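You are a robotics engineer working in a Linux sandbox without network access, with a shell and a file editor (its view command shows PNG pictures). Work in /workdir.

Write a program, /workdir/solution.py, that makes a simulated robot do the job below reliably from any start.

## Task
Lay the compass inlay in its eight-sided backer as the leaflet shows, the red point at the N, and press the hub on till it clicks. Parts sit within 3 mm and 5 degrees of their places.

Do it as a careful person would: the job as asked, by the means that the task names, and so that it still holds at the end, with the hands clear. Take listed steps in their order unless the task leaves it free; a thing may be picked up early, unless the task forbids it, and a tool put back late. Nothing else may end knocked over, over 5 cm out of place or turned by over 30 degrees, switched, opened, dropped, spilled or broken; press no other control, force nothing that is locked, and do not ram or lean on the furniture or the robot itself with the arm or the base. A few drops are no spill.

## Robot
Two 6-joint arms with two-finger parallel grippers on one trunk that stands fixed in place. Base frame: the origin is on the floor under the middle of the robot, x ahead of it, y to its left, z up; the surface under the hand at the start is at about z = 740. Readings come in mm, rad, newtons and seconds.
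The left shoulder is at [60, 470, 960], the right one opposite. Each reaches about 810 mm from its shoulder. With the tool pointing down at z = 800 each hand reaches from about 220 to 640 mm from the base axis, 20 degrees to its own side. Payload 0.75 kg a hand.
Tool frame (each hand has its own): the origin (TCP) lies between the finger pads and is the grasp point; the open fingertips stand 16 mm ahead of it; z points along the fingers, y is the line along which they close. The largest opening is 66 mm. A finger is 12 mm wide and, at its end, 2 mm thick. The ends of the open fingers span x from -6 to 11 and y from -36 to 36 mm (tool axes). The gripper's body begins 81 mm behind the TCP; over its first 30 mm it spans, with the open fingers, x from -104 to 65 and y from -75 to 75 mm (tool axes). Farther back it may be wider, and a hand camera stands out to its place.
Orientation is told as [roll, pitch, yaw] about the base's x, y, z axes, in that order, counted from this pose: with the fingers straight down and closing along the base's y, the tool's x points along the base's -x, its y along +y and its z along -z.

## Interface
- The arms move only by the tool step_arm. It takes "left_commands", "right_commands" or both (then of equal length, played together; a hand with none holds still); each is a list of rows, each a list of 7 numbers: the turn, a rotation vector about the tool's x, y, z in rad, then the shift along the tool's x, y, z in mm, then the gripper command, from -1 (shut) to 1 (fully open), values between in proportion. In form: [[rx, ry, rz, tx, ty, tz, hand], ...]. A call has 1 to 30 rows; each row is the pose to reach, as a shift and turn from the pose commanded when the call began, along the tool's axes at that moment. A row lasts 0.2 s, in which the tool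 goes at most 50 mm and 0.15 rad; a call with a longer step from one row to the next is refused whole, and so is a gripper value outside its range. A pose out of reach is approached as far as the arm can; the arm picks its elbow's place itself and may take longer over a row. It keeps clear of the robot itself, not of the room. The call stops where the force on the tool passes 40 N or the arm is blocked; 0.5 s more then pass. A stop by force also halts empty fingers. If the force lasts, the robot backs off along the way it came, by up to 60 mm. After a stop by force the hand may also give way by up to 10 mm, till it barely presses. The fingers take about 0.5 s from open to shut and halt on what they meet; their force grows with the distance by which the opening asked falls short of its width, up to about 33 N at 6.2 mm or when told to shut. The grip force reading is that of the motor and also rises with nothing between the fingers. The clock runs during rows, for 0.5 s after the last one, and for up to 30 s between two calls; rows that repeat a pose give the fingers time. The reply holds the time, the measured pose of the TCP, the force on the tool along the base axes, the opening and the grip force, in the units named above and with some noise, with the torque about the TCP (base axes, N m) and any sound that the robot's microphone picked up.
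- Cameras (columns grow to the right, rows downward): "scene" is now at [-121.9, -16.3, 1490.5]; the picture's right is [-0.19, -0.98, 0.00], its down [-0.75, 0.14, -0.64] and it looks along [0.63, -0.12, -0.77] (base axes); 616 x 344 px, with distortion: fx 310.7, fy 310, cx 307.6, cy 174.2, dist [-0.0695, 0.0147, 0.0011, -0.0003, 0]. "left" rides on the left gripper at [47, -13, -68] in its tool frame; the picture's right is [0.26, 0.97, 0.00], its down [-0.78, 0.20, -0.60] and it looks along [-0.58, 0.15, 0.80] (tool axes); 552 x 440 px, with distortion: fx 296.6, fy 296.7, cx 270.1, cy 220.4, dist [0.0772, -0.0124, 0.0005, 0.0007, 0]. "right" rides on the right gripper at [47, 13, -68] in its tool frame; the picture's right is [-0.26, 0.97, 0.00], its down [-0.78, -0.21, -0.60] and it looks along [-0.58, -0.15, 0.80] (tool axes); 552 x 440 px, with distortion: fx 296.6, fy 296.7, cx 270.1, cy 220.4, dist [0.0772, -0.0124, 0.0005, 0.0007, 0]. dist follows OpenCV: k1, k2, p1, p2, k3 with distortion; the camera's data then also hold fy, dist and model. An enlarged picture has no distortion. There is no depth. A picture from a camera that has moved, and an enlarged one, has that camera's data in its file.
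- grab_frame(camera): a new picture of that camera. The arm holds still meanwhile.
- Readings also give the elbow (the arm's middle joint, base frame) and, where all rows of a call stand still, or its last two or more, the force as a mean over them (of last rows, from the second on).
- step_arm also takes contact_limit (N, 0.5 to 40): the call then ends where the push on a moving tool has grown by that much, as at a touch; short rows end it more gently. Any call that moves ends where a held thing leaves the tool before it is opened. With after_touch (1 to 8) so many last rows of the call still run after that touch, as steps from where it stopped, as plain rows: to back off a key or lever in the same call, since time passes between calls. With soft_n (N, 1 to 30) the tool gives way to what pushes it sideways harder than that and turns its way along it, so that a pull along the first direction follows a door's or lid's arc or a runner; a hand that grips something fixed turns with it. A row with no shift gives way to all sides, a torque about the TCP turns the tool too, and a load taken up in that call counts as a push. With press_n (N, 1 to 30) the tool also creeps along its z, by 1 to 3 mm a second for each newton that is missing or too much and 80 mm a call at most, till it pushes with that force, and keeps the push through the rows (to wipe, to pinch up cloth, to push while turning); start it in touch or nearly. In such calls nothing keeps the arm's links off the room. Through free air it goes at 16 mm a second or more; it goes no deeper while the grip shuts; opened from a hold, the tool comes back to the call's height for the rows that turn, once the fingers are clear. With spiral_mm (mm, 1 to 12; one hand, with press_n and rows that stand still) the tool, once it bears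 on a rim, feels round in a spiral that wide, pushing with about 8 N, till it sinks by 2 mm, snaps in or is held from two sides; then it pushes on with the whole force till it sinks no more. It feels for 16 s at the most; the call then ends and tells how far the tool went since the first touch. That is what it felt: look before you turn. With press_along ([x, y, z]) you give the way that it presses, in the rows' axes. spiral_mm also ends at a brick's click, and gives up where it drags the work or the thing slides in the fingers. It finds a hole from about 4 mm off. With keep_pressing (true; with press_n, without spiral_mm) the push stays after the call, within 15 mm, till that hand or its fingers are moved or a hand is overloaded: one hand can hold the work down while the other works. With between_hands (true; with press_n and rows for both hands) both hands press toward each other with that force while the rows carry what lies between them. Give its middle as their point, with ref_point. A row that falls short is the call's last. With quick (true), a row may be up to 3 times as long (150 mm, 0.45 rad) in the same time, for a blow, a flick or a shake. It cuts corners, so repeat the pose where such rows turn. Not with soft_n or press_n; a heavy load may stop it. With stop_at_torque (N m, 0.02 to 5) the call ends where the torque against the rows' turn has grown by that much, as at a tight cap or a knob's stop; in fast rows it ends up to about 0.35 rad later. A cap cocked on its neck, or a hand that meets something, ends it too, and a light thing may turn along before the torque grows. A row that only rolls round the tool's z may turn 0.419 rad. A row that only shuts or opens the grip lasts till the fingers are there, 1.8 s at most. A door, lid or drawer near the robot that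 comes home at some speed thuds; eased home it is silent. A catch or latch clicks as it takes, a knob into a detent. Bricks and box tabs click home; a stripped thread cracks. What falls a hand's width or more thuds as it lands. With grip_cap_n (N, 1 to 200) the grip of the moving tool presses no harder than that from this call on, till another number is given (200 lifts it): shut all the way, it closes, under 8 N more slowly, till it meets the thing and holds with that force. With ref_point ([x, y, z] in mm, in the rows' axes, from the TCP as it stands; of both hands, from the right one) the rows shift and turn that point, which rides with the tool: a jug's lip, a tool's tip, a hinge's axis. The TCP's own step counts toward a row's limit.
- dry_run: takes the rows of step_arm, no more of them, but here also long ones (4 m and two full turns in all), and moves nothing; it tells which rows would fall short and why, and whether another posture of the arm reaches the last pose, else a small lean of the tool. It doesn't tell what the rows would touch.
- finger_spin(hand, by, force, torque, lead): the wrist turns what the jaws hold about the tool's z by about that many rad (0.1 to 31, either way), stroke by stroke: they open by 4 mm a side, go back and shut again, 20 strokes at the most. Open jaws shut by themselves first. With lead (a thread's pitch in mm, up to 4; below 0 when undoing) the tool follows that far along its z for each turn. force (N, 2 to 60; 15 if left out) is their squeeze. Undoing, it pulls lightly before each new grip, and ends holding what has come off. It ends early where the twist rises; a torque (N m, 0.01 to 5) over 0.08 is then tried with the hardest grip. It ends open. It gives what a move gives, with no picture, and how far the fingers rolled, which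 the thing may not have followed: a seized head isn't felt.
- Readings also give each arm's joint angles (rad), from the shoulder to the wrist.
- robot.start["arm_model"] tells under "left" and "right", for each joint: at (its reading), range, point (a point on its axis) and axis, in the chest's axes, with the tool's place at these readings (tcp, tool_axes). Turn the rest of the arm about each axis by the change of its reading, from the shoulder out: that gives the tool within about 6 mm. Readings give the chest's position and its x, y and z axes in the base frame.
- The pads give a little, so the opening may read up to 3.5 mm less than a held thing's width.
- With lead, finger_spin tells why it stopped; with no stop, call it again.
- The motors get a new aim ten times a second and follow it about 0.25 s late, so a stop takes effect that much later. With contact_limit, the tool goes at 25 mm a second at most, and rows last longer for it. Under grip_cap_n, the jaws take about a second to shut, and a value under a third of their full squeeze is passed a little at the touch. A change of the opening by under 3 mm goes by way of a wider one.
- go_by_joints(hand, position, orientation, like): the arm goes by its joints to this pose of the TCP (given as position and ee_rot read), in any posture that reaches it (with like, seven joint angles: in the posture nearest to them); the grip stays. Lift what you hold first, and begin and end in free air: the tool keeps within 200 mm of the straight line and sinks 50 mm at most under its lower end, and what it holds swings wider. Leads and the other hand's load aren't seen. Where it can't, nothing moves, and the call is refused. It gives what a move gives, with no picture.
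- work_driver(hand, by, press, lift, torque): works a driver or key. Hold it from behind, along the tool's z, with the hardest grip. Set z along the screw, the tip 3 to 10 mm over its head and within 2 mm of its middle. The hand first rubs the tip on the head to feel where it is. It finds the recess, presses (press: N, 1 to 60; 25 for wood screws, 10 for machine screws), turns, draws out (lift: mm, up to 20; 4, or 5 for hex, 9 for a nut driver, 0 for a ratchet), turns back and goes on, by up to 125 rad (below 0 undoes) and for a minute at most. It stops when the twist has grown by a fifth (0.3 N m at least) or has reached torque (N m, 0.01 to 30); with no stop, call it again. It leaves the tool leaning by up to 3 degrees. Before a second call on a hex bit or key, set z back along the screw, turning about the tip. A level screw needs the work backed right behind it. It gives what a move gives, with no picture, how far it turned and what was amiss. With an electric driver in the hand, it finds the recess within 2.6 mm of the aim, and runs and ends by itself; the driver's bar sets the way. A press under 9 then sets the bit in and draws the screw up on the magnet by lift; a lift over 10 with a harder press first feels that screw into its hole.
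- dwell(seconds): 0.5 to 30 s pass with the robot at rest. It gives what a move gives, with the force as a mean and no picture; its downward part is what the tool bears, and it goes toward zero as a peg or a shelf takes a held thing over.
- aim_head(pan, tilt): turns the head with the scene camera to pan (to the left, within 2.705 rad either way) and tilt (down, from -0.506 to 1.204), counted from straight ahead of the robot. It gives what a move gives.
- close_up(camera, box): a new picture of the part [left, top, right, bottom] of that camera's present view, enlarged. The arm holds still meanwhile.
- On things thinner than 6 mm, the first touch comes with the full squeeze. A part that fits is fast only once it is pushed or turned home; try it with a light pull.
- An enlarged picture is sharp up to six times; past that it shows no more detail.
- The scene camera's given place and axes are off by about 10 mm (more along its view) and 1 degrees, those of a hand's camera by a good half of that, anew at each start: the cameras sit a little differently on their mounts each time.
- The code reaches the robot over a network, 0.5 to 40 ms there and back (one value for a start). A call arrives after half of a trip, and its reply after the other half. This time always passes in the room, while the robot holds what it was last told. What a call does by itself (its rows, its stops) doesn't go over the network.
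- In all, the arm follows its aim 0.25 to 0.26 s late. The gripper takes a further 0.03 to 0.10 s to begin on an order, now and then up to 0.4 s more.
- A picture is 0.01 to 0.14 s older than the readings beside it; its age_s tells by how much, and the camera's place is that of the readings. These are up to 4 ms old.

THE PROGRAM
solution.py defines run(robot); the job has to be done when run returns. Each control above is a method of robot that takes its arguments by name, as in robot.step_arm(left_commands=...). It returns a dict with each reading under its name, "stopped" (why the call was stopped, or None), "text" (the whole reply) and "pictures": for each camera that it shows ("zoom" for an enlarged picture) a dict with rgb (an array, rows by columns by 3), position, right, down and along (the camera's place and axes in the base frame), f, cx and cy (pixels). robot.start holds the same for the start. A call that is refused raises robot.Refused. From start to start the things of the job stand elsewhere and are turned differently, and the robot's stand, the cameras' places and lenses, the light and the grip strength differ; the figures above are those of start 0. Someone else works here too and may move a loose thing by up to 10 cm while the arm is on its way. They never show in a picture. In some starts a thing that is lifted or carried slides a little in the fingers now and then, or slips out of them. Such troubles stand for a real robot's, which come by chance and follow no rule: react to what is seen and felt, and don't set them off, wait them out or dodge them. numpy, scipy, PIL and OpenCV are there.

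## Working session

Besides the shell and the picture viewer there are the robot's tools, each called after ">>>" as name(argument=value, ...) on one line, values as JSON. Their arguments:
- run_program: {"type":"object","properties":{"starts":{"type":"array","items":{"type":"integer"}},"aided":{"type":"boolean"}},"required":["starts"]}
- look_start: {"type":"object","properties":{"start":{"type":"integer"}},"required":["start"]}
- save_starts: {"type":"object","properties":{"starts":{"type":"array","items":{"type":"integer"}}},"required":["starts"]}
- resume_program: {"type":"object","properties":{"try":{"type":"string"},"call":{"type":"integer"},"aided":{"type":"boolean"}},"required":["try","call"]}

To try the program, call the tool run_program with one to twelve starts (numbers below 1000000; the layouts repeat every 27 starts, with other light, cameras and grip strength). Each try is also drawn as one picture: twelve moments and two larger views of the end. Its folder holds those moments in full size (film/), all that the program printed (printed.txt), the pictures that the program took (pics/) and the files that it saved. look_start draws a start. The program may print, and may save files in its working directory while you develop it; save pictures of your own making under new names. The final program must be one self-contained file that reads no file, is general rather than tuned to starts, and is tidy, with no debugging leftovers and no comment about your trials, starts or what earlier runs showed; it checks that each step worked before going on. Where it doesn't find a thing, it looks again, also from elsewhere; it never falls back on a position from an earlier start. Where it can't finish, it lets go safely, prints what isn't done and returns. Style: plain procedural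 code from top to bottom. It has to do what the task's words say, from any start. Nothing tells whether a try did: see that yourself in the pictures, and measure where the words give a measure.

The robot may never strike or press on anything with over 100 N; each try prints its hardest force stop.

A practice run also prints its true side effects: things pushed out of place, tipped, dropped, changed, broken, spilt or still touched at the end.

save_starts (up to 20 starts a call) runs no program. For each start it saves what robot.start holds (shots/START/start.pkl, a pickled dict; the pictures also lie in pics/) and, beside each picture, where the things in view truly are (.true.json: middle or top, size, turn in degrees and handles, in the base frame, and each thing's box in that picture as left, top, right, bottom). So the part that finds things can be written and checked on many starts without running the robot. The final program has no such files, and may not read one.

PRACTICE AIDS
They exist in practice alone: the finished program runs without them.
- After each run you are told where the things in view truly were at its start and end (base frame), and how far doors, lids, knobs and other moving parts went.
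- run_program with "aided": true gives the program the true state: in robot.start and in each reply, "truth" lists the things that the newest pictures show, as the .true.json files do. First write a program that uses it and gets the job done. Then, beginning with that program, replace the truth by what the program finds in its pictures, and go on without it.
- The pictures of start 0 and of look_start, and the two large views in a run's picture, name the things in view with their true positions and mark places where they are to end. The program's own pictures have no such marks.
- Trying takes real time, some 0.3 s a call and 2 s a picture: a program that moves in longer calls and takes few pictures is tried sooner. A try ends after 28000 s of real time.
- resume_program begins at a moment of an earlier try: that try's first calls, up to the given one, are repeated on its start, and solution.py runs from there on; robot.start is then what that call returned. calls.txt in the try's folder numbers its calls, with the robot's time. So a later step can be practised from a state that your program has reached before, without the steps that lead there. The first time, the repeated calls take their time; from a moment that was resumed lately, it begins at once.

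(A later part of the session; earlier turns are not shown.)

```bash
cd /workdir; ls -R runs/003_start0; cat runs/003_start0/calls.txt; head -c 7000 runs/003_start0/printed.txt | cut -c1-700
```

```text
runs/003_start0:
calls.txt
film
film.png
pics
printed.txt
solution.py

runs/003_start0/film:
00_0s.png
01_0s.png
02_0s.png
03_4s.png
04_4s.png
05_4s.png
06_4s.png
07_4s.png
08_4s.png
09_4s.png
10_4s.png
11_4s.png

runs/003_start0/pics:
000_left.json
000_left.png
000_right.json
000_right.png
000_scene.json
000_scene.png
003_scene.json
003_scene.png
004_zoom.json
004_zoom.png
005_zoom.json
005_zoom.png
006_zoom.json
006_zoom.png
007_zoom.json
007_zoom.png
008_zoom.json
008_zoom.png
009_zoom.json
009_zoom.png
010_zoom.json
010_zoom.png
011_zoom.json
011_zoom.png
012_zoom.json
012_zoom.png
013_zoom.json
013_zoom.png
1 2.5 s step_arm
2 3.7 s aim_head
3 3.7 s grab_frame
4 3.8 s close_up
5 3.8 s close_up
6 3.8 s close_up
7 3.9 s close_up
8 3.9 s close_up
9 3.9 s close_up
10 4.0 s close_up
11 4.0 s close_up
12 4.0 s close_up
13 4.1 s close_up
/workdir/runs/003_start0 ['Refused', 'start']
[{'name': 'north point', 'centre': [675.0, 211.0, 751.0], 'size': [33.0, 92.0, 22.0], 'yaw': -83.0, 'tilt': 0, 'foot_top_z': [740.0, 762.0]}, {'name': 'long point', 'centre': [564.0, 268.0, 751.0], 'size': [33.0, 92.0, 22.0], 'yaw': -93.0, 'tilt': 0, 'foot_top_z': [740.0, 762.0]}, {'name': 'long point', 'centre': [745.0, 279.0, 751.0], 'size': [33.0, 92.0, 22.0], 'yaw': -95.0, 'tilt': 0, 'foot_top_z': [740.0, 762.0]}, {'name': 'long point', 'centre': [560.0, 447.0, 751.0], 'size': [33.0, 92.0, 22.0], 'yaw': -107.0, 'tilt': 0, 'foot_top_z': [740.0, 762.0]}, {'name': 'short point', 'centre': [456.0, 222.0, 751.0], 'size': [26.0, 68.0, 22.0], 'yaw': -113.0, 'tilt': 0, 'foot_top_z': [740.0, 762.
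t: 2.5
left_position: [332.0, 418.4, 1049.4]
left_ee_rot: [0.002, 0.007, -0.002]
left_wrist_force: [2.4, -0.4, 1.0]
left_ft_torque: [-0.01, -0.08, 0.02]
left_width: 66.0
left_grip_force: 0.1
left_joint angles: [0.187, -0.265, 0.0, 1.89, 0.0, 1.525, 0.185]
left_elbow: [40.7, 473.3, 1264.3]
right_position: [332.5, -419.4, 1048.0]
right_ee_rot: [-0.002, 0.012, 0.002]
right_wrist_force: [1.2, 0.4, 0.4]
right_ft_torque: [0.03, -0.09, 0.0]
right_width: 65.7
right_grip_force: 0.2
right_joint angles: [0.183, -0.26, 0.0, 1.89, 0.0, 1.525, 0.182]
right_elbow: [43.2, -472.4, 1264.8]
left joints allow a turn about the tool's z of: [3.142, -2.793]
right joints allow a turn about the tool's z of: [2.793, -3.142]
chest position: [-0.3, -0.0, 959.8]
chest axes: [[1.0, 0.0, 0.0], [0.0, 1.0, 0.0], [0.0, 0.0, 1.0]]
head pan, tilt: [-0.188, 0.874] ['stopped', 'text', 't', 'left_position', 'left_ee_rot', 'left_wrist_force', 'left_ft_torque', 'left_width', 'left_grip_force', 'left_joint angles', 'left_elbow', 'right_position', 'right_ee_rot', 'right_wrist_force', 'right_ft_torque', 'right_width', 'right_grip_force', 'right_joint angles', 'right_elbow', "left joints allow a turn about the tool's z of", "right joints allow a turn about the tool's z of", 'chest position', 'chest axes', 'head pan, tilt', 'truth', 'pictures'] []
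t: 3.7
left_position: [331.7, 418.5, 1049.3]
left_ee_rot: [0.002, 0.007, -0.002]
left_wrist_force: [1.8, -0.9, 0.3]
left_ft_torque: [-0.01, -0.09, 0.06]
left_width: 66.0
left_grip_force: 0.1
left_joint angles: [0.187, -0.267, 0.0, 1.89, 0.0, 1.525, 0.185]
left_elbow: [40.7, 473.3, 1264.3]
right_position: [332.2, -419.4, 1047.9]
right_ee_rot: [-0.002, 0.012, 0.002]
right_wrist_force: [2.8, 0.7, 0.8]
right_ft_torque: [-0.03, -0.07, -0.04]
right_width: 65.7
right_grip_force: 0.0
right_joint angles: [0.183, -0.262, 0.0, 1.89, 0.0, 1.525, 0.182]
right_elbow: [42.2, -475.0, 1265.3]
chest position: [-0.3, -0.0, 959.8]
chest axes: [[1.0, 0.0, 0.0], [0.0, 1.0, 0.0], [0.0, 0.0, 1.0]]
head pan, tilt: [-0.002, 0.799] []
taken
2.70 times; it has an f, cx and cy of its own {'position': array([-1.1580e+02, -1.0000e-01,  1.4971e+03]), 'right': array([-9.e-04, -1.e+00,  0.e+00]), 'down': array([-7.171e-01,  6.000e-04, -6.970e-01]), 'along': array([ 6.970e-01, -6.000e-04, -7.171e-01]), 'f': 838.5, 'cx': 309.4, 'cy': 330.8, 'age_s': 0.034, 'rgb': (346, 616, 3)}
5.40 times; it has an f, cx and cy of its own {'position': array([-1.1580e+02, -1.0000e-01,  1.4971e+03]), 'right': array([-9.e-04, -1.e+00,  0.e+00]), 'down': array([-7.171e-01,  6.000e-04, -6.970e-01]), 'along': array([ 6.970e-01, -6.000e-04, -7.171e-01]), 'f': 1678.2, 'cx': 409.4, 'cy': 542.9, 'age_s': 0.031, 'rgb': (346, 616, 3)}
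5.40 times; it has an f, cx and cy of its own {'position': array([-1.1580e+02, -1.0000e-01,  1.4971e+03]), 'right': array([-9.e-04, -1.e+00,  0.e+00]), 'down': array([-7.17e-01,  6.00e-04, -6.97e-01]), 'along': array([ 6.97e-01, -6.00e-04, -7.17e-01]), 'f': 1678.2, 'cx': 212.7, 'cy': 542.9, 'age_s': 0.038, 'rgb': (346, 616, 3)}
5.44 times; it has an f, cx and cy of its own {'position': array([-1.1580e+02, -1.0000e-01,  1.4971e+03]), 'right': array([-9.e-04, -1.e+00,  0.e+00]), 'down': array([-7.17e-01,  6.00e-04, -6.97e-01]), 'along': array([ 6.97e-01, -6.00e-04, -7.17e-01]), 'f': 1689.7, 'cx': 404.5, 'cy': 412.8, 'age_s': 0.034, 'rgb': (346, 616, 3)}
5.44 times; it has an f, cx and cy of its own {'position': array([-1.1580e+02, -1.0000e-01,  1.4971e+03]), 'right': array([-9.e-04, -1.e+00,  0.e+00]), 'down': array([-7.17e-01,  6.00e-04, -6.97e-01]), 'along': array([ 6.97e-01, -6.00e-04, -7.17e-01]), 'f': 1689.7, 'cx': 223.3, 'cy': 412.8, 'age_s': 0.041, 'rgb': (346, 616, 3)}
3.18 times; it has an f, cx and cy of its own {'position': array([-1.1580e+02, -1.0000e-01,  1.4971e+03]), 'right': array([-9.e-04, -1.e+00,  0.e+00]), 'down': array([-7.17e-01,  6.00e-04, -6.97e-01]), 'along': array([ 6.97e-01, -6.00e-04, -7.17e-01]), 'f': 988.0, 'cx': 309.8, 'cy': 125.7, 'age_s': 0.038, 'rgb': (346, 616, 3)}
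6.39 times; it has an f, cx and cy of its own {'position': array([-1.1580e+02, -1.0000e-01,  1.4971e+03]), 'right': array([-9.e-04, -1.e+00,  0.e+00]), 'down': array([-7.17e-01,  6.00e-04, -6.97e-01]), 'along': array([ 6.97e-01, -6.00e-04, -7.17e-01]), 'f': 1985.6, 'cx': 311.6, 'cy': 77.9, 'age_s': 0.034, 'rgb': (346, 616, 3)}
2.68 times; it has an f, cx and cy of its own {'position': array([-1.1580e+02, -1.0000e-01,  1.4971e+03]), 'right': array([-9.e-04, -1.e+00,  0.e+00]), 'down': array([-7.17e-01,  6.00e-04, -6.97e-01]), 'along': array([ 6.97e-01, -6.00e-04, -7.17e-01]), 'f': 831.7
```

View /workdir/runs/003_start0/film.png

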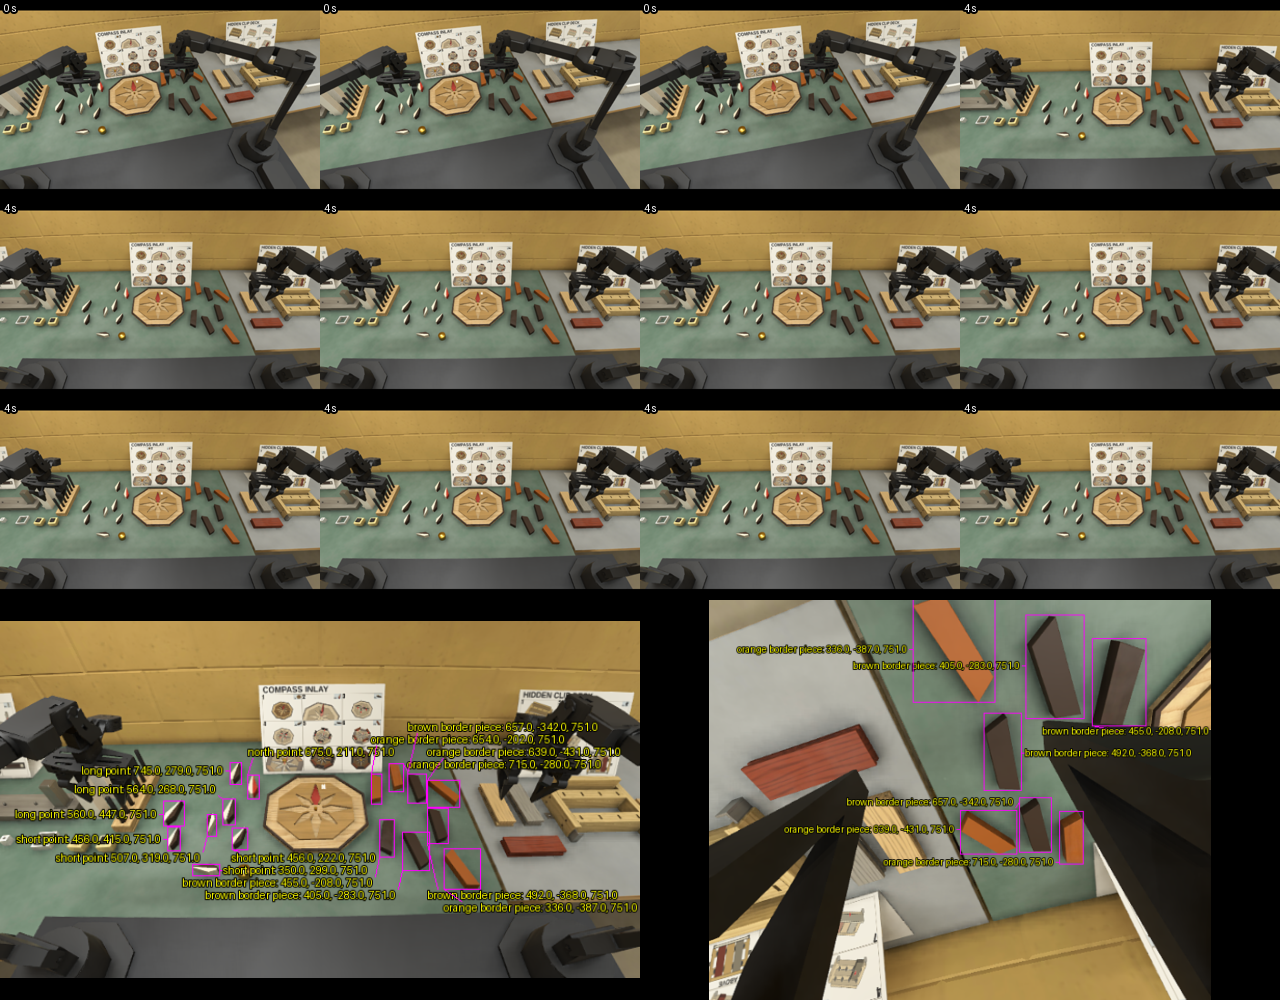

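```bash
cd /workdir; python3 -c "
import cv2,numpy as np
ims=[cv2.imread(f'runs/003_start0/pics/{s:03d}_zoom.png') for s in range(4,14)]
I=ims[1:5]
cv2.imwrite('pics/a.png',cv2.resize(np.vstack([np.hstack(I[:2]),np.hstack(I[2:])]),None,fx=1.5,fy=1.5,interpolation=cv2.INTER_CUBIC))
I=[ims[0]]+ims[5:]
cv2.imwrite('pics/b.png',cv2.resize(np.vstack([np.hstack(I[:2]),np.hstack(I[2:4]),np.hstack(I[4:])]),None,fx=1.4,fy=1.4,interpolation=cv2.INTER_CUBIC))
"
```

```text
(no output)
```

View /workdir/pics/a.png

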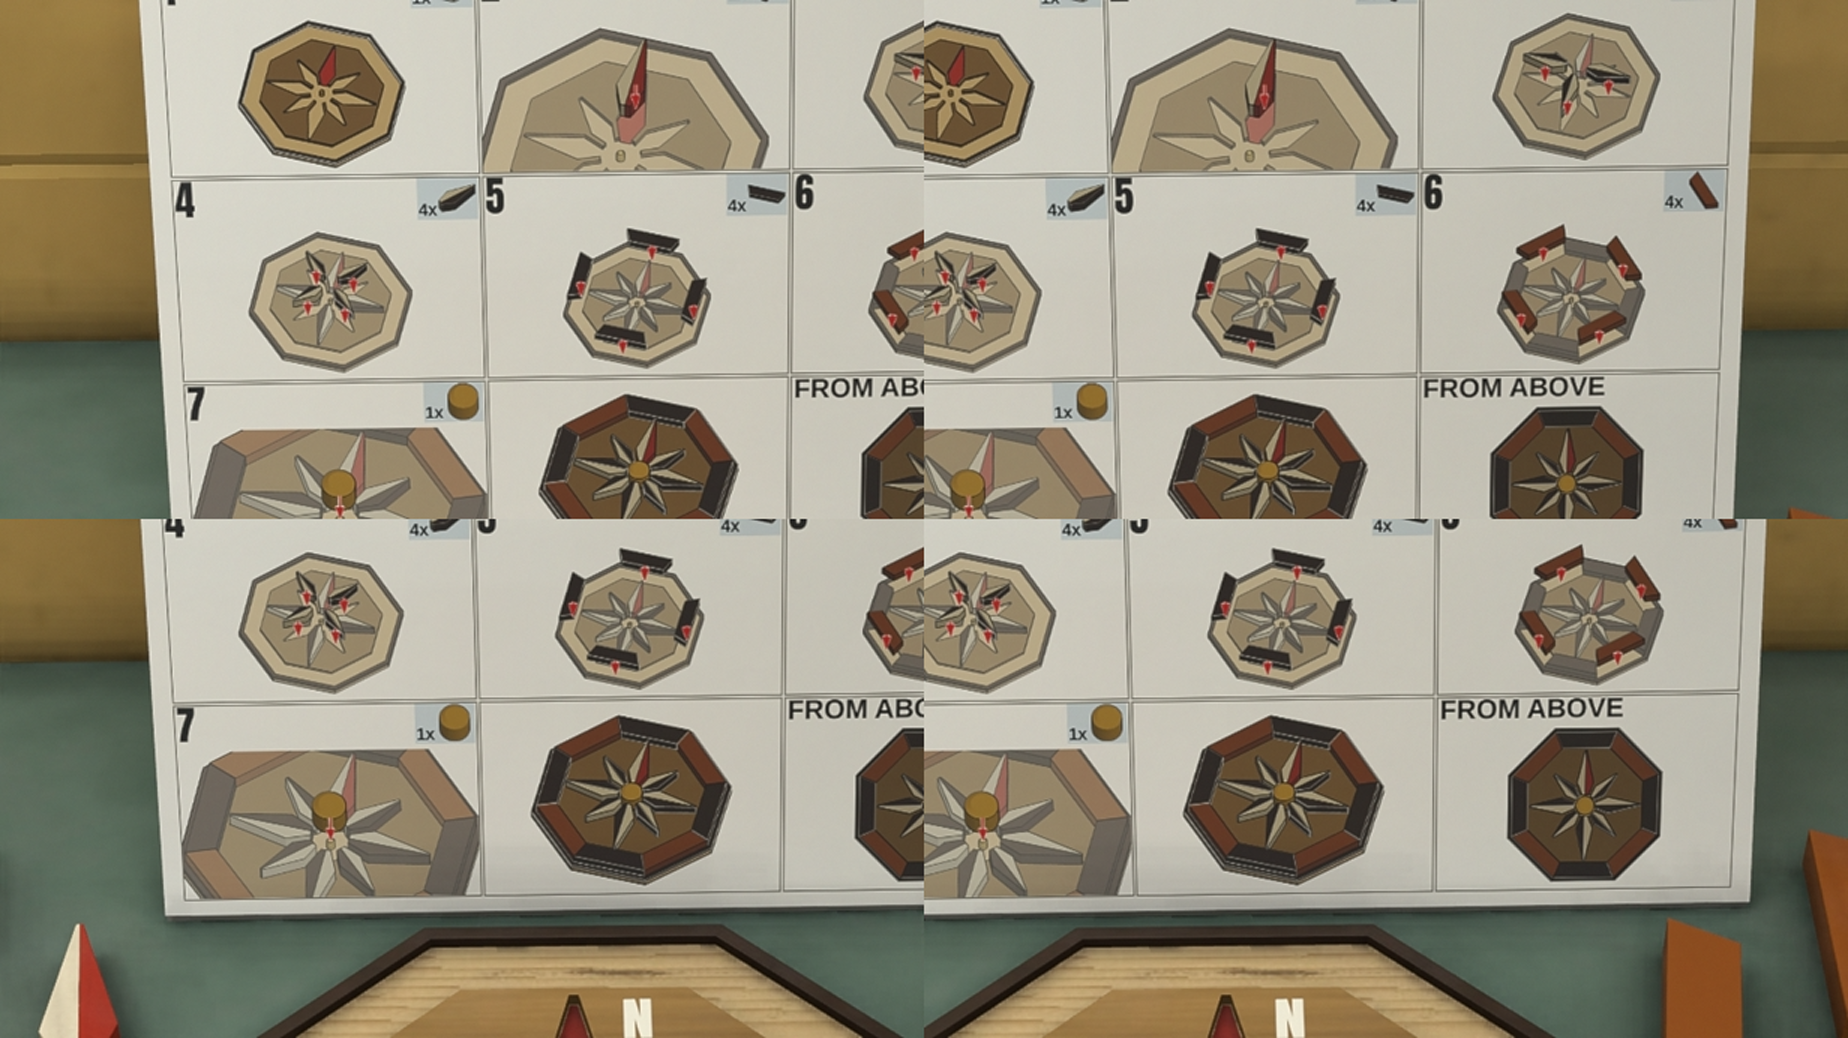

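View /workdir/pics/b.png

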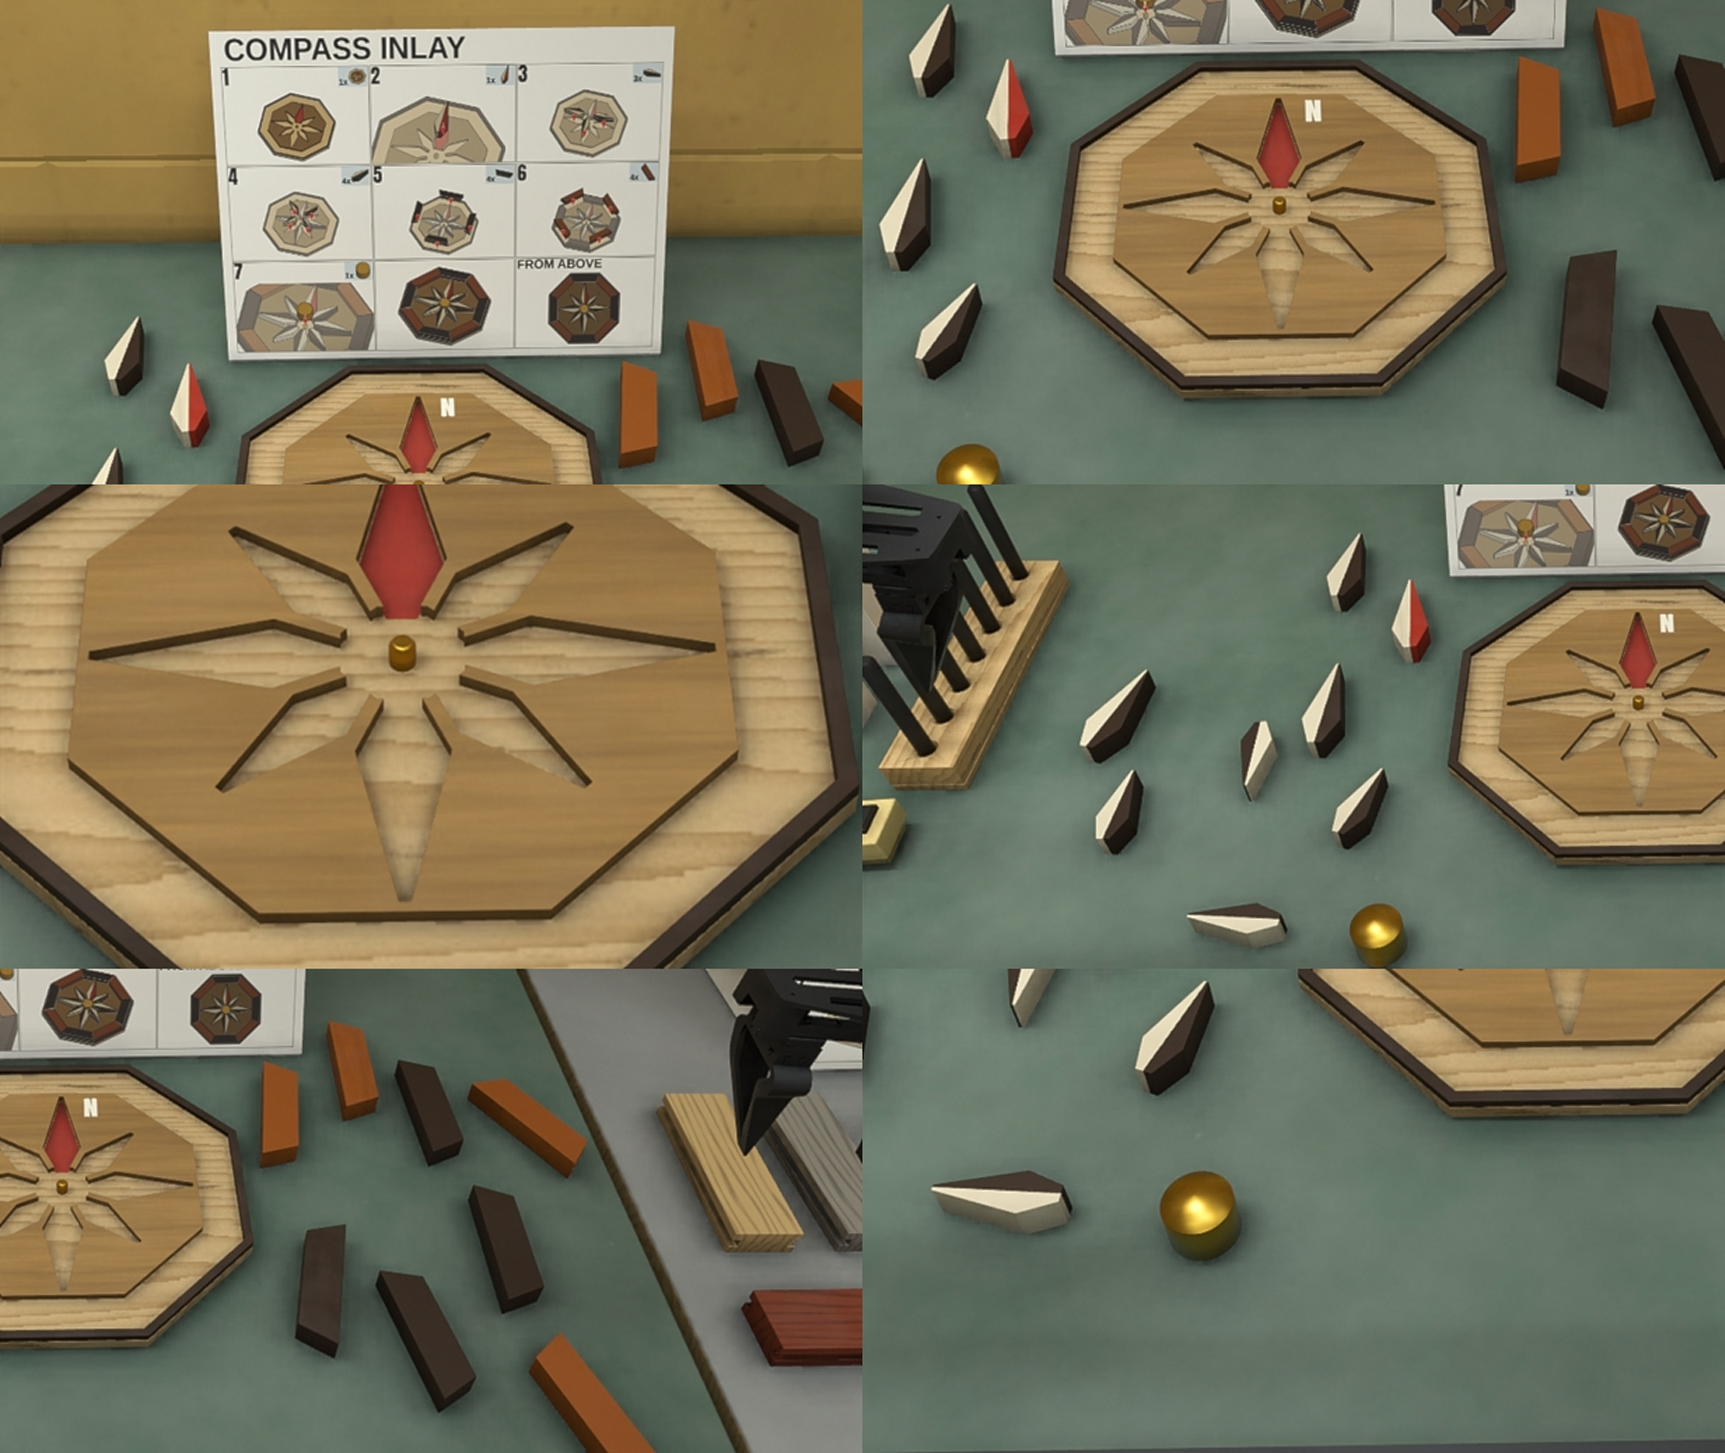

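```bash
mkdir -p /workdir/dev; cd /workdir; cat > dev/base.py <<'EOF'
import numpy as np, pickle, cv2, os, json
from scipy.spatial.transform import Rotation as Rot
R0=np.diag([-1.,1,-1])
def RR(r): return Rot.from_euler('xyz',r).as_matrix()@R0
def rv(v): return Rot.from_rotvec(v).as_matrix()
def lg(R): return Rot.from_matrix(R).as_rotvec()
def rz(a): return rv([0,0,a])
SH={'left':np.array([60,470,960.]),'right':np.array([60,-470,960.])}
def orient(h,p,yaw,lean=0):
    """tool turned by yaw about the vertical, then leaned away from the shoulder"""
    d=np.array(p)[:2]-SH[h][:2]; d=d/np.linalg.norm(d)
    return rv(np.array([d[1],-d[0],0])*lean)@rz(yaw)@R0
class B:
    def __init__(s,robot):
        s.r=robot; s.last=robot.start; s.grip={'left':1,'right':1}; s.log=[]
    def pose(s,h): return np.array(s.last[h+'_position']),RR(s.last[h+'_ee_rot'])
    def rows(s,h,p,R,g,step=35,hold=0):
        p0,Rc=s.pose(h)
        d=Rc.T@(np.array(p,float)-p0); w=lg(Rc.T@R)
        n=int(max(1,np.ceil(np.linalg.norm(d)/step),np.ceil(np.linalg.norm(w)/0.13)))
        return [[*(w*k/n),*(d*k/n),g] for k in list(range(1,n+1))+[n]*hold]
    def move(s,h,p,R,g=None,step=35,hold=0,show=True,**kw):
        if g is not None: s.grip[h]=g
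        rows=s.rows(h,p,R,s.grip[h],step,hold)
        while len(rows)>30:
            s.last=s.r.step_arm(**{h+'_commands':rows[:25]},**kw)
            rows=s.rows(h,p,R,s.grip[h],step,hold)
        s.last=s.r.step_arm(**{h+'_commands':rows},**kw)
        if show: s.show(h,p,R)
        return s.last
    def show(s,h,p=None,R=None):
        L=s.last;q,Q=s.pose(h)
        print(h,'t',L['t'],'pos',q,'err',None if p is None else np.round(q-p,1),None if R is None else np.round(np.degrees(lg(Q@R.T)),1),'F',L[h+'_wrist_force'],'w',L[h+'_width'],L[h+'_grip_force'],'q',L[h+'_joint angles'],L['stopped'],[l for l in L['text'].split('\n') if ': [' not in l and not l.startswith(('t:','left_','right_'))])
    def pic(s,cam,box=None):
        r=s.r.grab_frame(camera=cam) if box is None else s.r.close_up(camera=cam,box=[int(b) for b in box])
        p=r['pictures'][cam if box is None else 'zoom']
        s.log.append(dict(cam=cam,pic=p,state={k:v for k,v in s.last.items() if k!='pictures'},truth=r.get('truth')))
        return p
    def save(s): pickle.dump(s.log,open('log.pkl','wb'))
def px(p,X):
    d=np.array(X)-p['position']
    return p['cx']+p['f']*d@p['right']/(d@p['along']),p['cy']+p['f']*d@p['down']/(d@p['along'])
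EOF
cat > solution.py <<'EOF'
import sys; sys.path.insert(0,'/workdir/dev')
from base import *
def run(robot):
    b=B(robot)
    b.move('left',[330,420,1050],R0)
    b.move('right',[330,-420,1050],R0)
    robot.aim_head(pan=0,tilt=0.8)
    sc=b.pic('scene')
    def zoom(X,w):
        u,v=px(sc,X); return b.pic('scene',[u-w*1.79,v-w,u+w*1.79,v+w])
    zoom([573,12,750],42)
    h='right'
    # look from above
    for p,yaw,lean in (([480,-60,950],0.7,0.0),([500,-40,900],0.7+np.pi-0.2,0.45),([540,-10,850],0.7+np.pi-0.2,0.5)):
        if yaw>2: b.move(h,[400,-200,950],orient(h,p,2.0,0.2))
        b.move(h,p,orient(h,p,yaw,lean)); b.pic(h); b.pic('scene')
    zoom([540,-10,900],60)
    p=[450,-20,850]
    b.move(h,p,orient(h,p,2,0.3))
    b.move(h,p,orient(h,p,0,0.15),g=-1)
    zoom([450,-20,900],60)
    p=[445,0,790];R=orient(h,p,0,0.15)
    b.move(h,p,R); b.pic(h)
    b.move(h,[445,0,755],R,step=4,contact_limit=6); b.pic(h); zoom([500,0,760],42)
    q,_=b.pose(h)
    b.move(h,q+[0,0,2],R)
    for k in range(1,7):
        b.move(h,q+[-12*k,0,2],R,step=4)
    b.pic(h); zoom([500,0,760],42)
    b.move(h,q+[-65,0,80],R)
    b.save()
EOF
```

```text
(no output)
```

>>> run_program(starts=[0], aided=true)

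```text
start 0: the program ran to its end; ended at 41 s after 35 calls; force stops 0; side effects: none; picture: runs/004_start0/film.png
truly, at the start (base frame, mm): north point middle [675.0, 211.0, 751.0], turned -83.0 degrees; long point middle [564.0, 268.0, 751.0], turned -93.0 degrees; long point middle [745.0, 279.0, 751.0], turned -95.0 degrees; long point middle [560.0, 447.0, 751.0], turned -107.0 degrees; short point middle [456.0, 222.0, 751.0], turned -113.0 degrees; short point middle [507.0, 319.0, 751.0], turned 92.0 degrees; short point middle [350.0, 299.0, 751.0], turned -4.0 degrees; short point middle [456.0, 415.0, 751.0], turned -94.0 degrees; brown border piece middle [455.0, -208.0, 751.0], turned 167.0 degrees; orange border piece middle [715.0, -280.0, 751.0], turned -2.0 degrees; brown border piece middle [492.0, -368.0, 751.0], turned -1.0 degrees; orange border piece middle [639.0, -431.0, 751.0], turned 31.0 degrees; brown border piece middle [405.0, -283.0, 751.0], turned 11.0 degrees; orange border piece middle [654.0, -202.0, 751.0], turned -8.0 degrees; brown border piece middle [657.0, -342.0, 751.0], turned 3.0 degrees; orange border piece middle [336.0, -387.0, 751.0], turned -161.0 degrees
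truly, at the end (base frame, mm): north point middle [675.0, 211.0, 751.0], turned -83.0 degrees; long point middle [564.0, 268.0, 751.0], turned -93.0 degrees; long point middle [745.0, 279.0, 751.0], turned -95.0 degrees; long point middle [560.0, 447.0, 751.0], turned -107.0 degrees; short point middle [456.0, 222.0, 751.0], turned -113.0 degrees; short point middle [507.0, 319.0, 751.0], turned 92.0 degrees; short point middle [350.0, 299.0, 751.0], turned -4.0 degrees; short point middle [456.0, 415.0, 751.0], turned -94.0 degrees; brown border piece middle [455.0, -208.0, 751.0], turned 167.0 degrees; orange border piece middle [715.0, -280.0, 751.0], turned -2.0 degrees; brown border piece middle [492.0, -368.0, 751.0], turned -1.0 degrees; orange border piece middle [639.0, -431.0, 751.0], turned 31.0 degrees; brown border piece middle [405.0, -283.0, 751.0], turned 11.0 degrees; orange border piece middle [654.0, -202.0, 751.0], turned -8.0 degrees; brown border piece middle [657.0, -342.0, 751.0], turned 3.0 degrees; orange border piece middle [336.0, -387.0, 751.0], turned -161.0 degrees
 1.028, -1.367] None []
right t 20.4 pos [540.8 -13.5 856.1] err [ 0.8 -3.5  6.1] [ 0.1 -0.1 -0.8] F [-4.8, -5.2, 0.7] w 65.7 0.0 q [0.761, 0.915, 0.0, 0.873, -0.009, 0.852, -2.862] None []
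right t 23.7 pos [452.5 -20.8 837.3] err [  2.5  -0.8 -12.7] [-0.7  0.3  0.3] F [4.1, 4.5, -1.6] w 65.7 0.1 q [0.852, 0.799, 0.0, 1.103, 0.0, 0.953, -1.155] None []
right t 27.4 pos [446.8 -17.6 863.6] err [-3.2  2.4 13.6] [ 0.6 -0.9  0.6] F [-4.6, -4.3, -0.1] w 0.1 26.0 q [0.864, 0.859, 0.0, 0.881, -0.003, 1.234, 0.855] None []
right t 28.7 pos [445.6  -1.8 789.9] err [ 0.6 -1.8 -0.1] [-0.2  0.6 -0.7] F [-4.8, -3.9, 1.4] w 0.1 25.9 q [0.881, 1.033, 0.0, 0.789, 0.003, 1.18, 0.892] None []
right t 31.0 pos [448.4   2.1 770.7] err [ 3.4  2.1 15.7] [ 0.7 -0.3 -0.4] F [-2.9, -3.1, 0.8] w 0.1 25.7 q [0.881, 1.066, 0.0, 0.791, 0.005, 1.122, 0.885] stopped in row 9 (right hand): the force on the tool changed by as much as was asked; the commanded pose now lies on the row's line, as far along as the tool got ["stopped in row 9 (right hand): the force on the tool changed by as much as was asked; the commanded pose now lies on the row's line, as far along as the tool got"]
right t 31.8 pos [448.1   1.7 775.3] err [-0.3 -0.4  2.6] [ 0.1  0.2 -0.1] F [-3.3, -4.3, 0.4] w 0.1 25.3 q [0.881, 1.068, 0.0, 0.77, 0.003, 1.154, 0.881] None []
right t 33.0 pos [ 4.428e+02 -1.000e-01  7.704e+02] err [ 6.4 -2.2 -2.3] [ 0.1 -0.1 -0.1] F [5.5, 6.0, 2.7] w 0.1 25.7 q [0.888, 1.047, 0.0, 0.831, 0.0, 1.11, 0.89] None []
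right t 34.6 pos [423.6  -1.2 765.2] err [-0.8 -3.3 -7.5] [-0.6  0.1 -0.3] F [5.7, 4.8, -0.8] w 0.1 25.7 q [0.915, 1.005, 0.0, 0.93, -0.009, 1.065, 0.92] None []
right t 35.9 pos [420.5  -4.2 770.4] err [ 8.1 -6.3 -2.3] [-0.6  0.2 -1.1] F [7.3, 5.9, -1.3] w 0.1 25.6 q [0.916, 0.977, 0.0, 0.97, -0.012, 1.054, 0.941] None []
right t 37.6 pos [386.8  10.5 771.1] err [-13.6   8.4  -1.6] [-0.2  0.1  1.6] F [4.2, 5.8, -2.0] w 0.1 25.5 q [0.976, 0.939, 0.0, 1.044, -0.009, 1.012, 0.951] None []
right t 38.9 pos [386.8   3.3 773.4] err [-1.6  1.2  0.7] [ 0.4 -0.1  0.5] F [2.0, 3.2, -2.3] w 0.1 25.5 q [0.969, 0.904, 0.0, 1.107, -0.009, 0.974, 0.965] None []
right t 40.0 pos [377.    1.5 773.1] err [ 0.6 -0.6  0.4] [-0.2  0.  -0.3] F [3.9, 5.0, -1.5] w 0.1 25.6 q [0.984, 0.887, 0.0, 1.143, -0.019, 0.965, 0.998] None []
right t 41.2 pos [3.811e+02 2.000e-01 8.461e+02] err [-2.3 -1.9 -4.6] [-0.5  0.1 -0.4] F [0.2, -0.3, -2.2] w 0.1 25.5 q [0.977, 0.784, 0.0, 1.08, -0.019, 1.136, 0.991] None []
```

```bash
cd /workdir; cat > dev/mont.py <<'EOF'
import sys,cv2,numpy as np,glob
def mont(ims,cols,out,scale=1,labels=None):
    H=max(i.shape[0] for i in ims);W=max(i.shape[1] for i in ims)
    rows=-(-len(ims)//cols)
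    M=np.zeros((rows*H,cols*W,3),np.uint8)
    for k,i in enumerate(ims):
        y,x=k//cols*H,k%cols*W
        M[y:y+i.shape[0],x:x+i.shape[1]]=i
        if labels: cv2.putText(M,str(labels[k]),(x+3,y+14),0,0.5,(0,255,255),1)
    if scale!=1: M=cv2.resize(M,None,fx=scale,fy=scale,interpolation=cv2.INTER_CUBIC if scale>1 else cv2.INTER_AREA)
    cv2.imwrite(out,M)
if __name__=='__main__':
    cols=int(sys.argv[1]);scale=float(sys.argv[2]);fs=sys.argv[3:]
    mont([cv2.imread(f) for f in fs],cols,'/workdir/pics/a.png',scale,[f.split('/')[-1] for f in fs])
EOF
head -7 runs/004_start0/printed.txt; python3 dev/mont.py 3 1 $(ls runs/004_start0/pics/*.png | tail -n +5)
```

```text
left t 1.9 pos [ 333.1  419.5 1049. ] err [ 3.1 -0.5 -1. ] [-0.3 -0.1  0.1] F [2.3, -0.2, 1.0] w 66.0 0.1 q [0.18, -0.269, 0.0, 1.894, 0.005, 1.515, 0.18] None []
right t 3.9 pos [ 332.4 -418.8 1048.5] err [ 2.4  1.2 -1.5] [ 0.2 -0.3 -0.2] F [2.1, 1.6, 0.3] w 65.7 0.1 q [0.183, -0.272, 0.0, 1.899, 0.003, 1.511, 0.187] None []
right t 8.2 pos [472.5 -72.1 956.3] err [ -7.5 -12.1   6.3] [-0.1 -0.1 -1.2] F [-0.7, -2.0, 0.5] w 65.7 0.0 q [0.768, 1.019, 0.0, 0.248, -0.002, 1.874, 0.087] None ['right hand out of reach, approached as far as the arm can: row 12 (row 12: the arm is stretched; short by 14.0 mm and 0.017 rad)']
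right t 11.0 pos [ 399.6 -200.7  942.2] err [-0.4 -0.7 -7.8] [-0.4  0.7 -0.1] F [3.0, 2.6, -0.5] w 65.7 0.0 q [0.66, 0.19, 0.0, 1.737, 0.028, 1.03, -1.351] None []
right t 14.1 pos [497.5 -42.9 906.2] err [-2.5 -2.9  6.2] [ 0.1 -0.3 -0.1] F [-2.3, -4.0, 0.0] w 65.7 0.1 q [0.775, 0.668, 0.0, 1.15, -0.003, 0.867, -2.864] None []
right t 17.3 pos [ 403.1 -196.7  944.9] err [ 3.1  3.3 -5.1] [-0.1  0.1  1. ] F [1.4, 2.2, -0.2] w 65.7 0.0 q [0.661, 0.197, 0.0, 1.719, 0.026, 1.028, -1.367] None []
right t 20.4 pos [540.8 -13.5 856.1] err [ 0.8 -3.5  6.1] [ 0.1 -0.1 -0.8] F [-4.8, -5.2, 0.7] w 65.7 0.0 q [0.761, 0.915, 0.0, 0.873, -0.009, 0.852, -2.862] None []
```

View /workdir/pics/a.png

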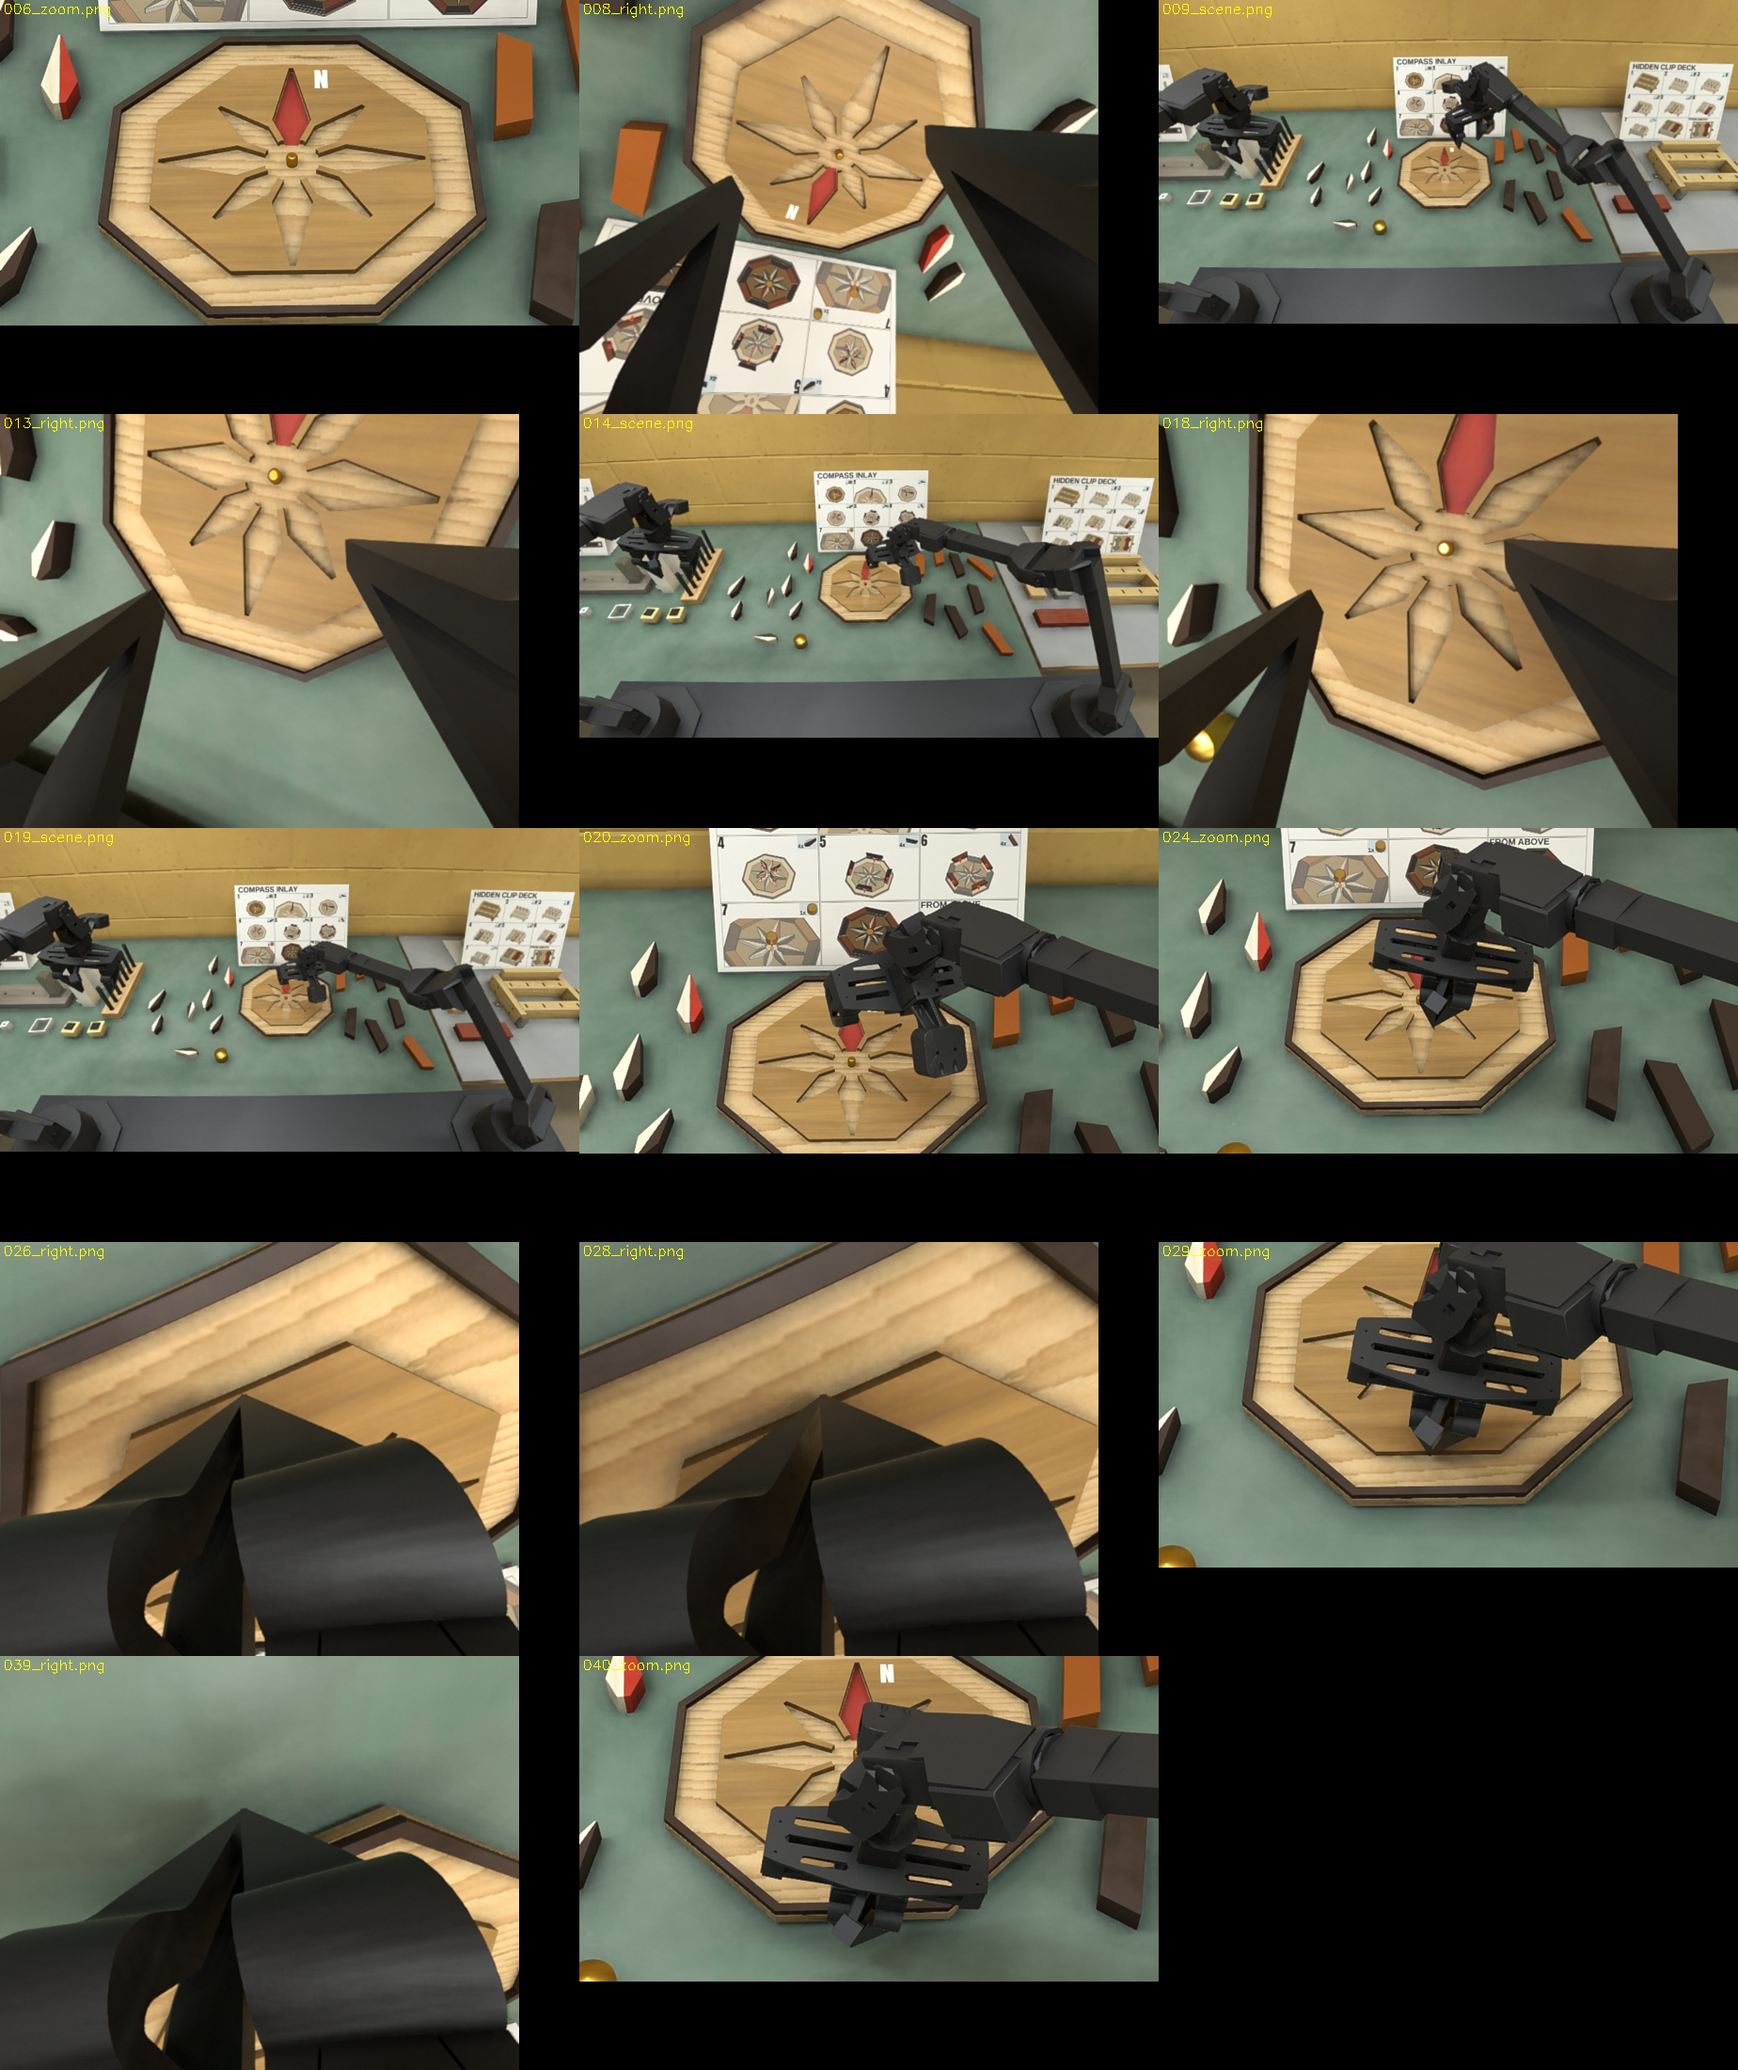

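```bash
cd /workdir; cat >> dev/base.py <<'EOF'
def load(path):
    d=json.load(open(path+'.json')); d={k:(np.array(v) if isinstance(v,list) else v) for k,v in d.items()}
    d['rgb']=cv2.imread(path+'.png')[:,:,::-1].copy(); return d
def proj(p,X):
    d=np.asarray(X,float)-p['position']
    z=d@p['along'];x=d@p['right']/z;y=d@p['down']/z
    if 'dist' in p:
        k1,k2,p1,p2,k3=p['dist'];r2=x*x+y*y;g=1+k1*r2+k2*r2*r2+k3*r2**3
        x,y=x*g+2*p1*x*y+p2*(r2+2*x*x),y*g+p1*(r2+2*y*y)+2*p2*x*y
    return np.stack([p['cx']+p['f']*x,p['cy']+p.get('fy',p['f'])*y],-1)
def rect(p,c,half,res,z):
    g=np.arange(-half,half,res)
    X=np.stack([c[0]-g[:,None]+0*g[None],c[1]-g[None]+0*g[:,None],z+0*g[:,None]*g[None]],-1)
    uv=proj(p,X).astype(np.float32)
    return cv2.remap(p['rgb'],uv[...,0],uv[...,1],cv2.INTER_CUBIC)
EOF
python3 -c "
import sys; sys.path.insert(0,'dev')
from base import *
p=load('runs/004_start0/pics/006_zoom')
a=rect(p,[573,12],180,0.25,756)
p=load('runs/003_start0/pics/010_zoom')
b=rect(p,[573,12],180,0.25,756)
a=np.where((b.sum(-1)>0)[...,None],b,a).astype(np.uint8)
for k in range(0,1440,80):
    cv2.line(a,(k,0),(k,15),(255,255,0),1);cv2.line(a,(0,k),(15,k),(255,255,0),1)
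cv2.imwrite('pics/a.png',a[:,:,::-1])
"
```

```text
(no output)
```

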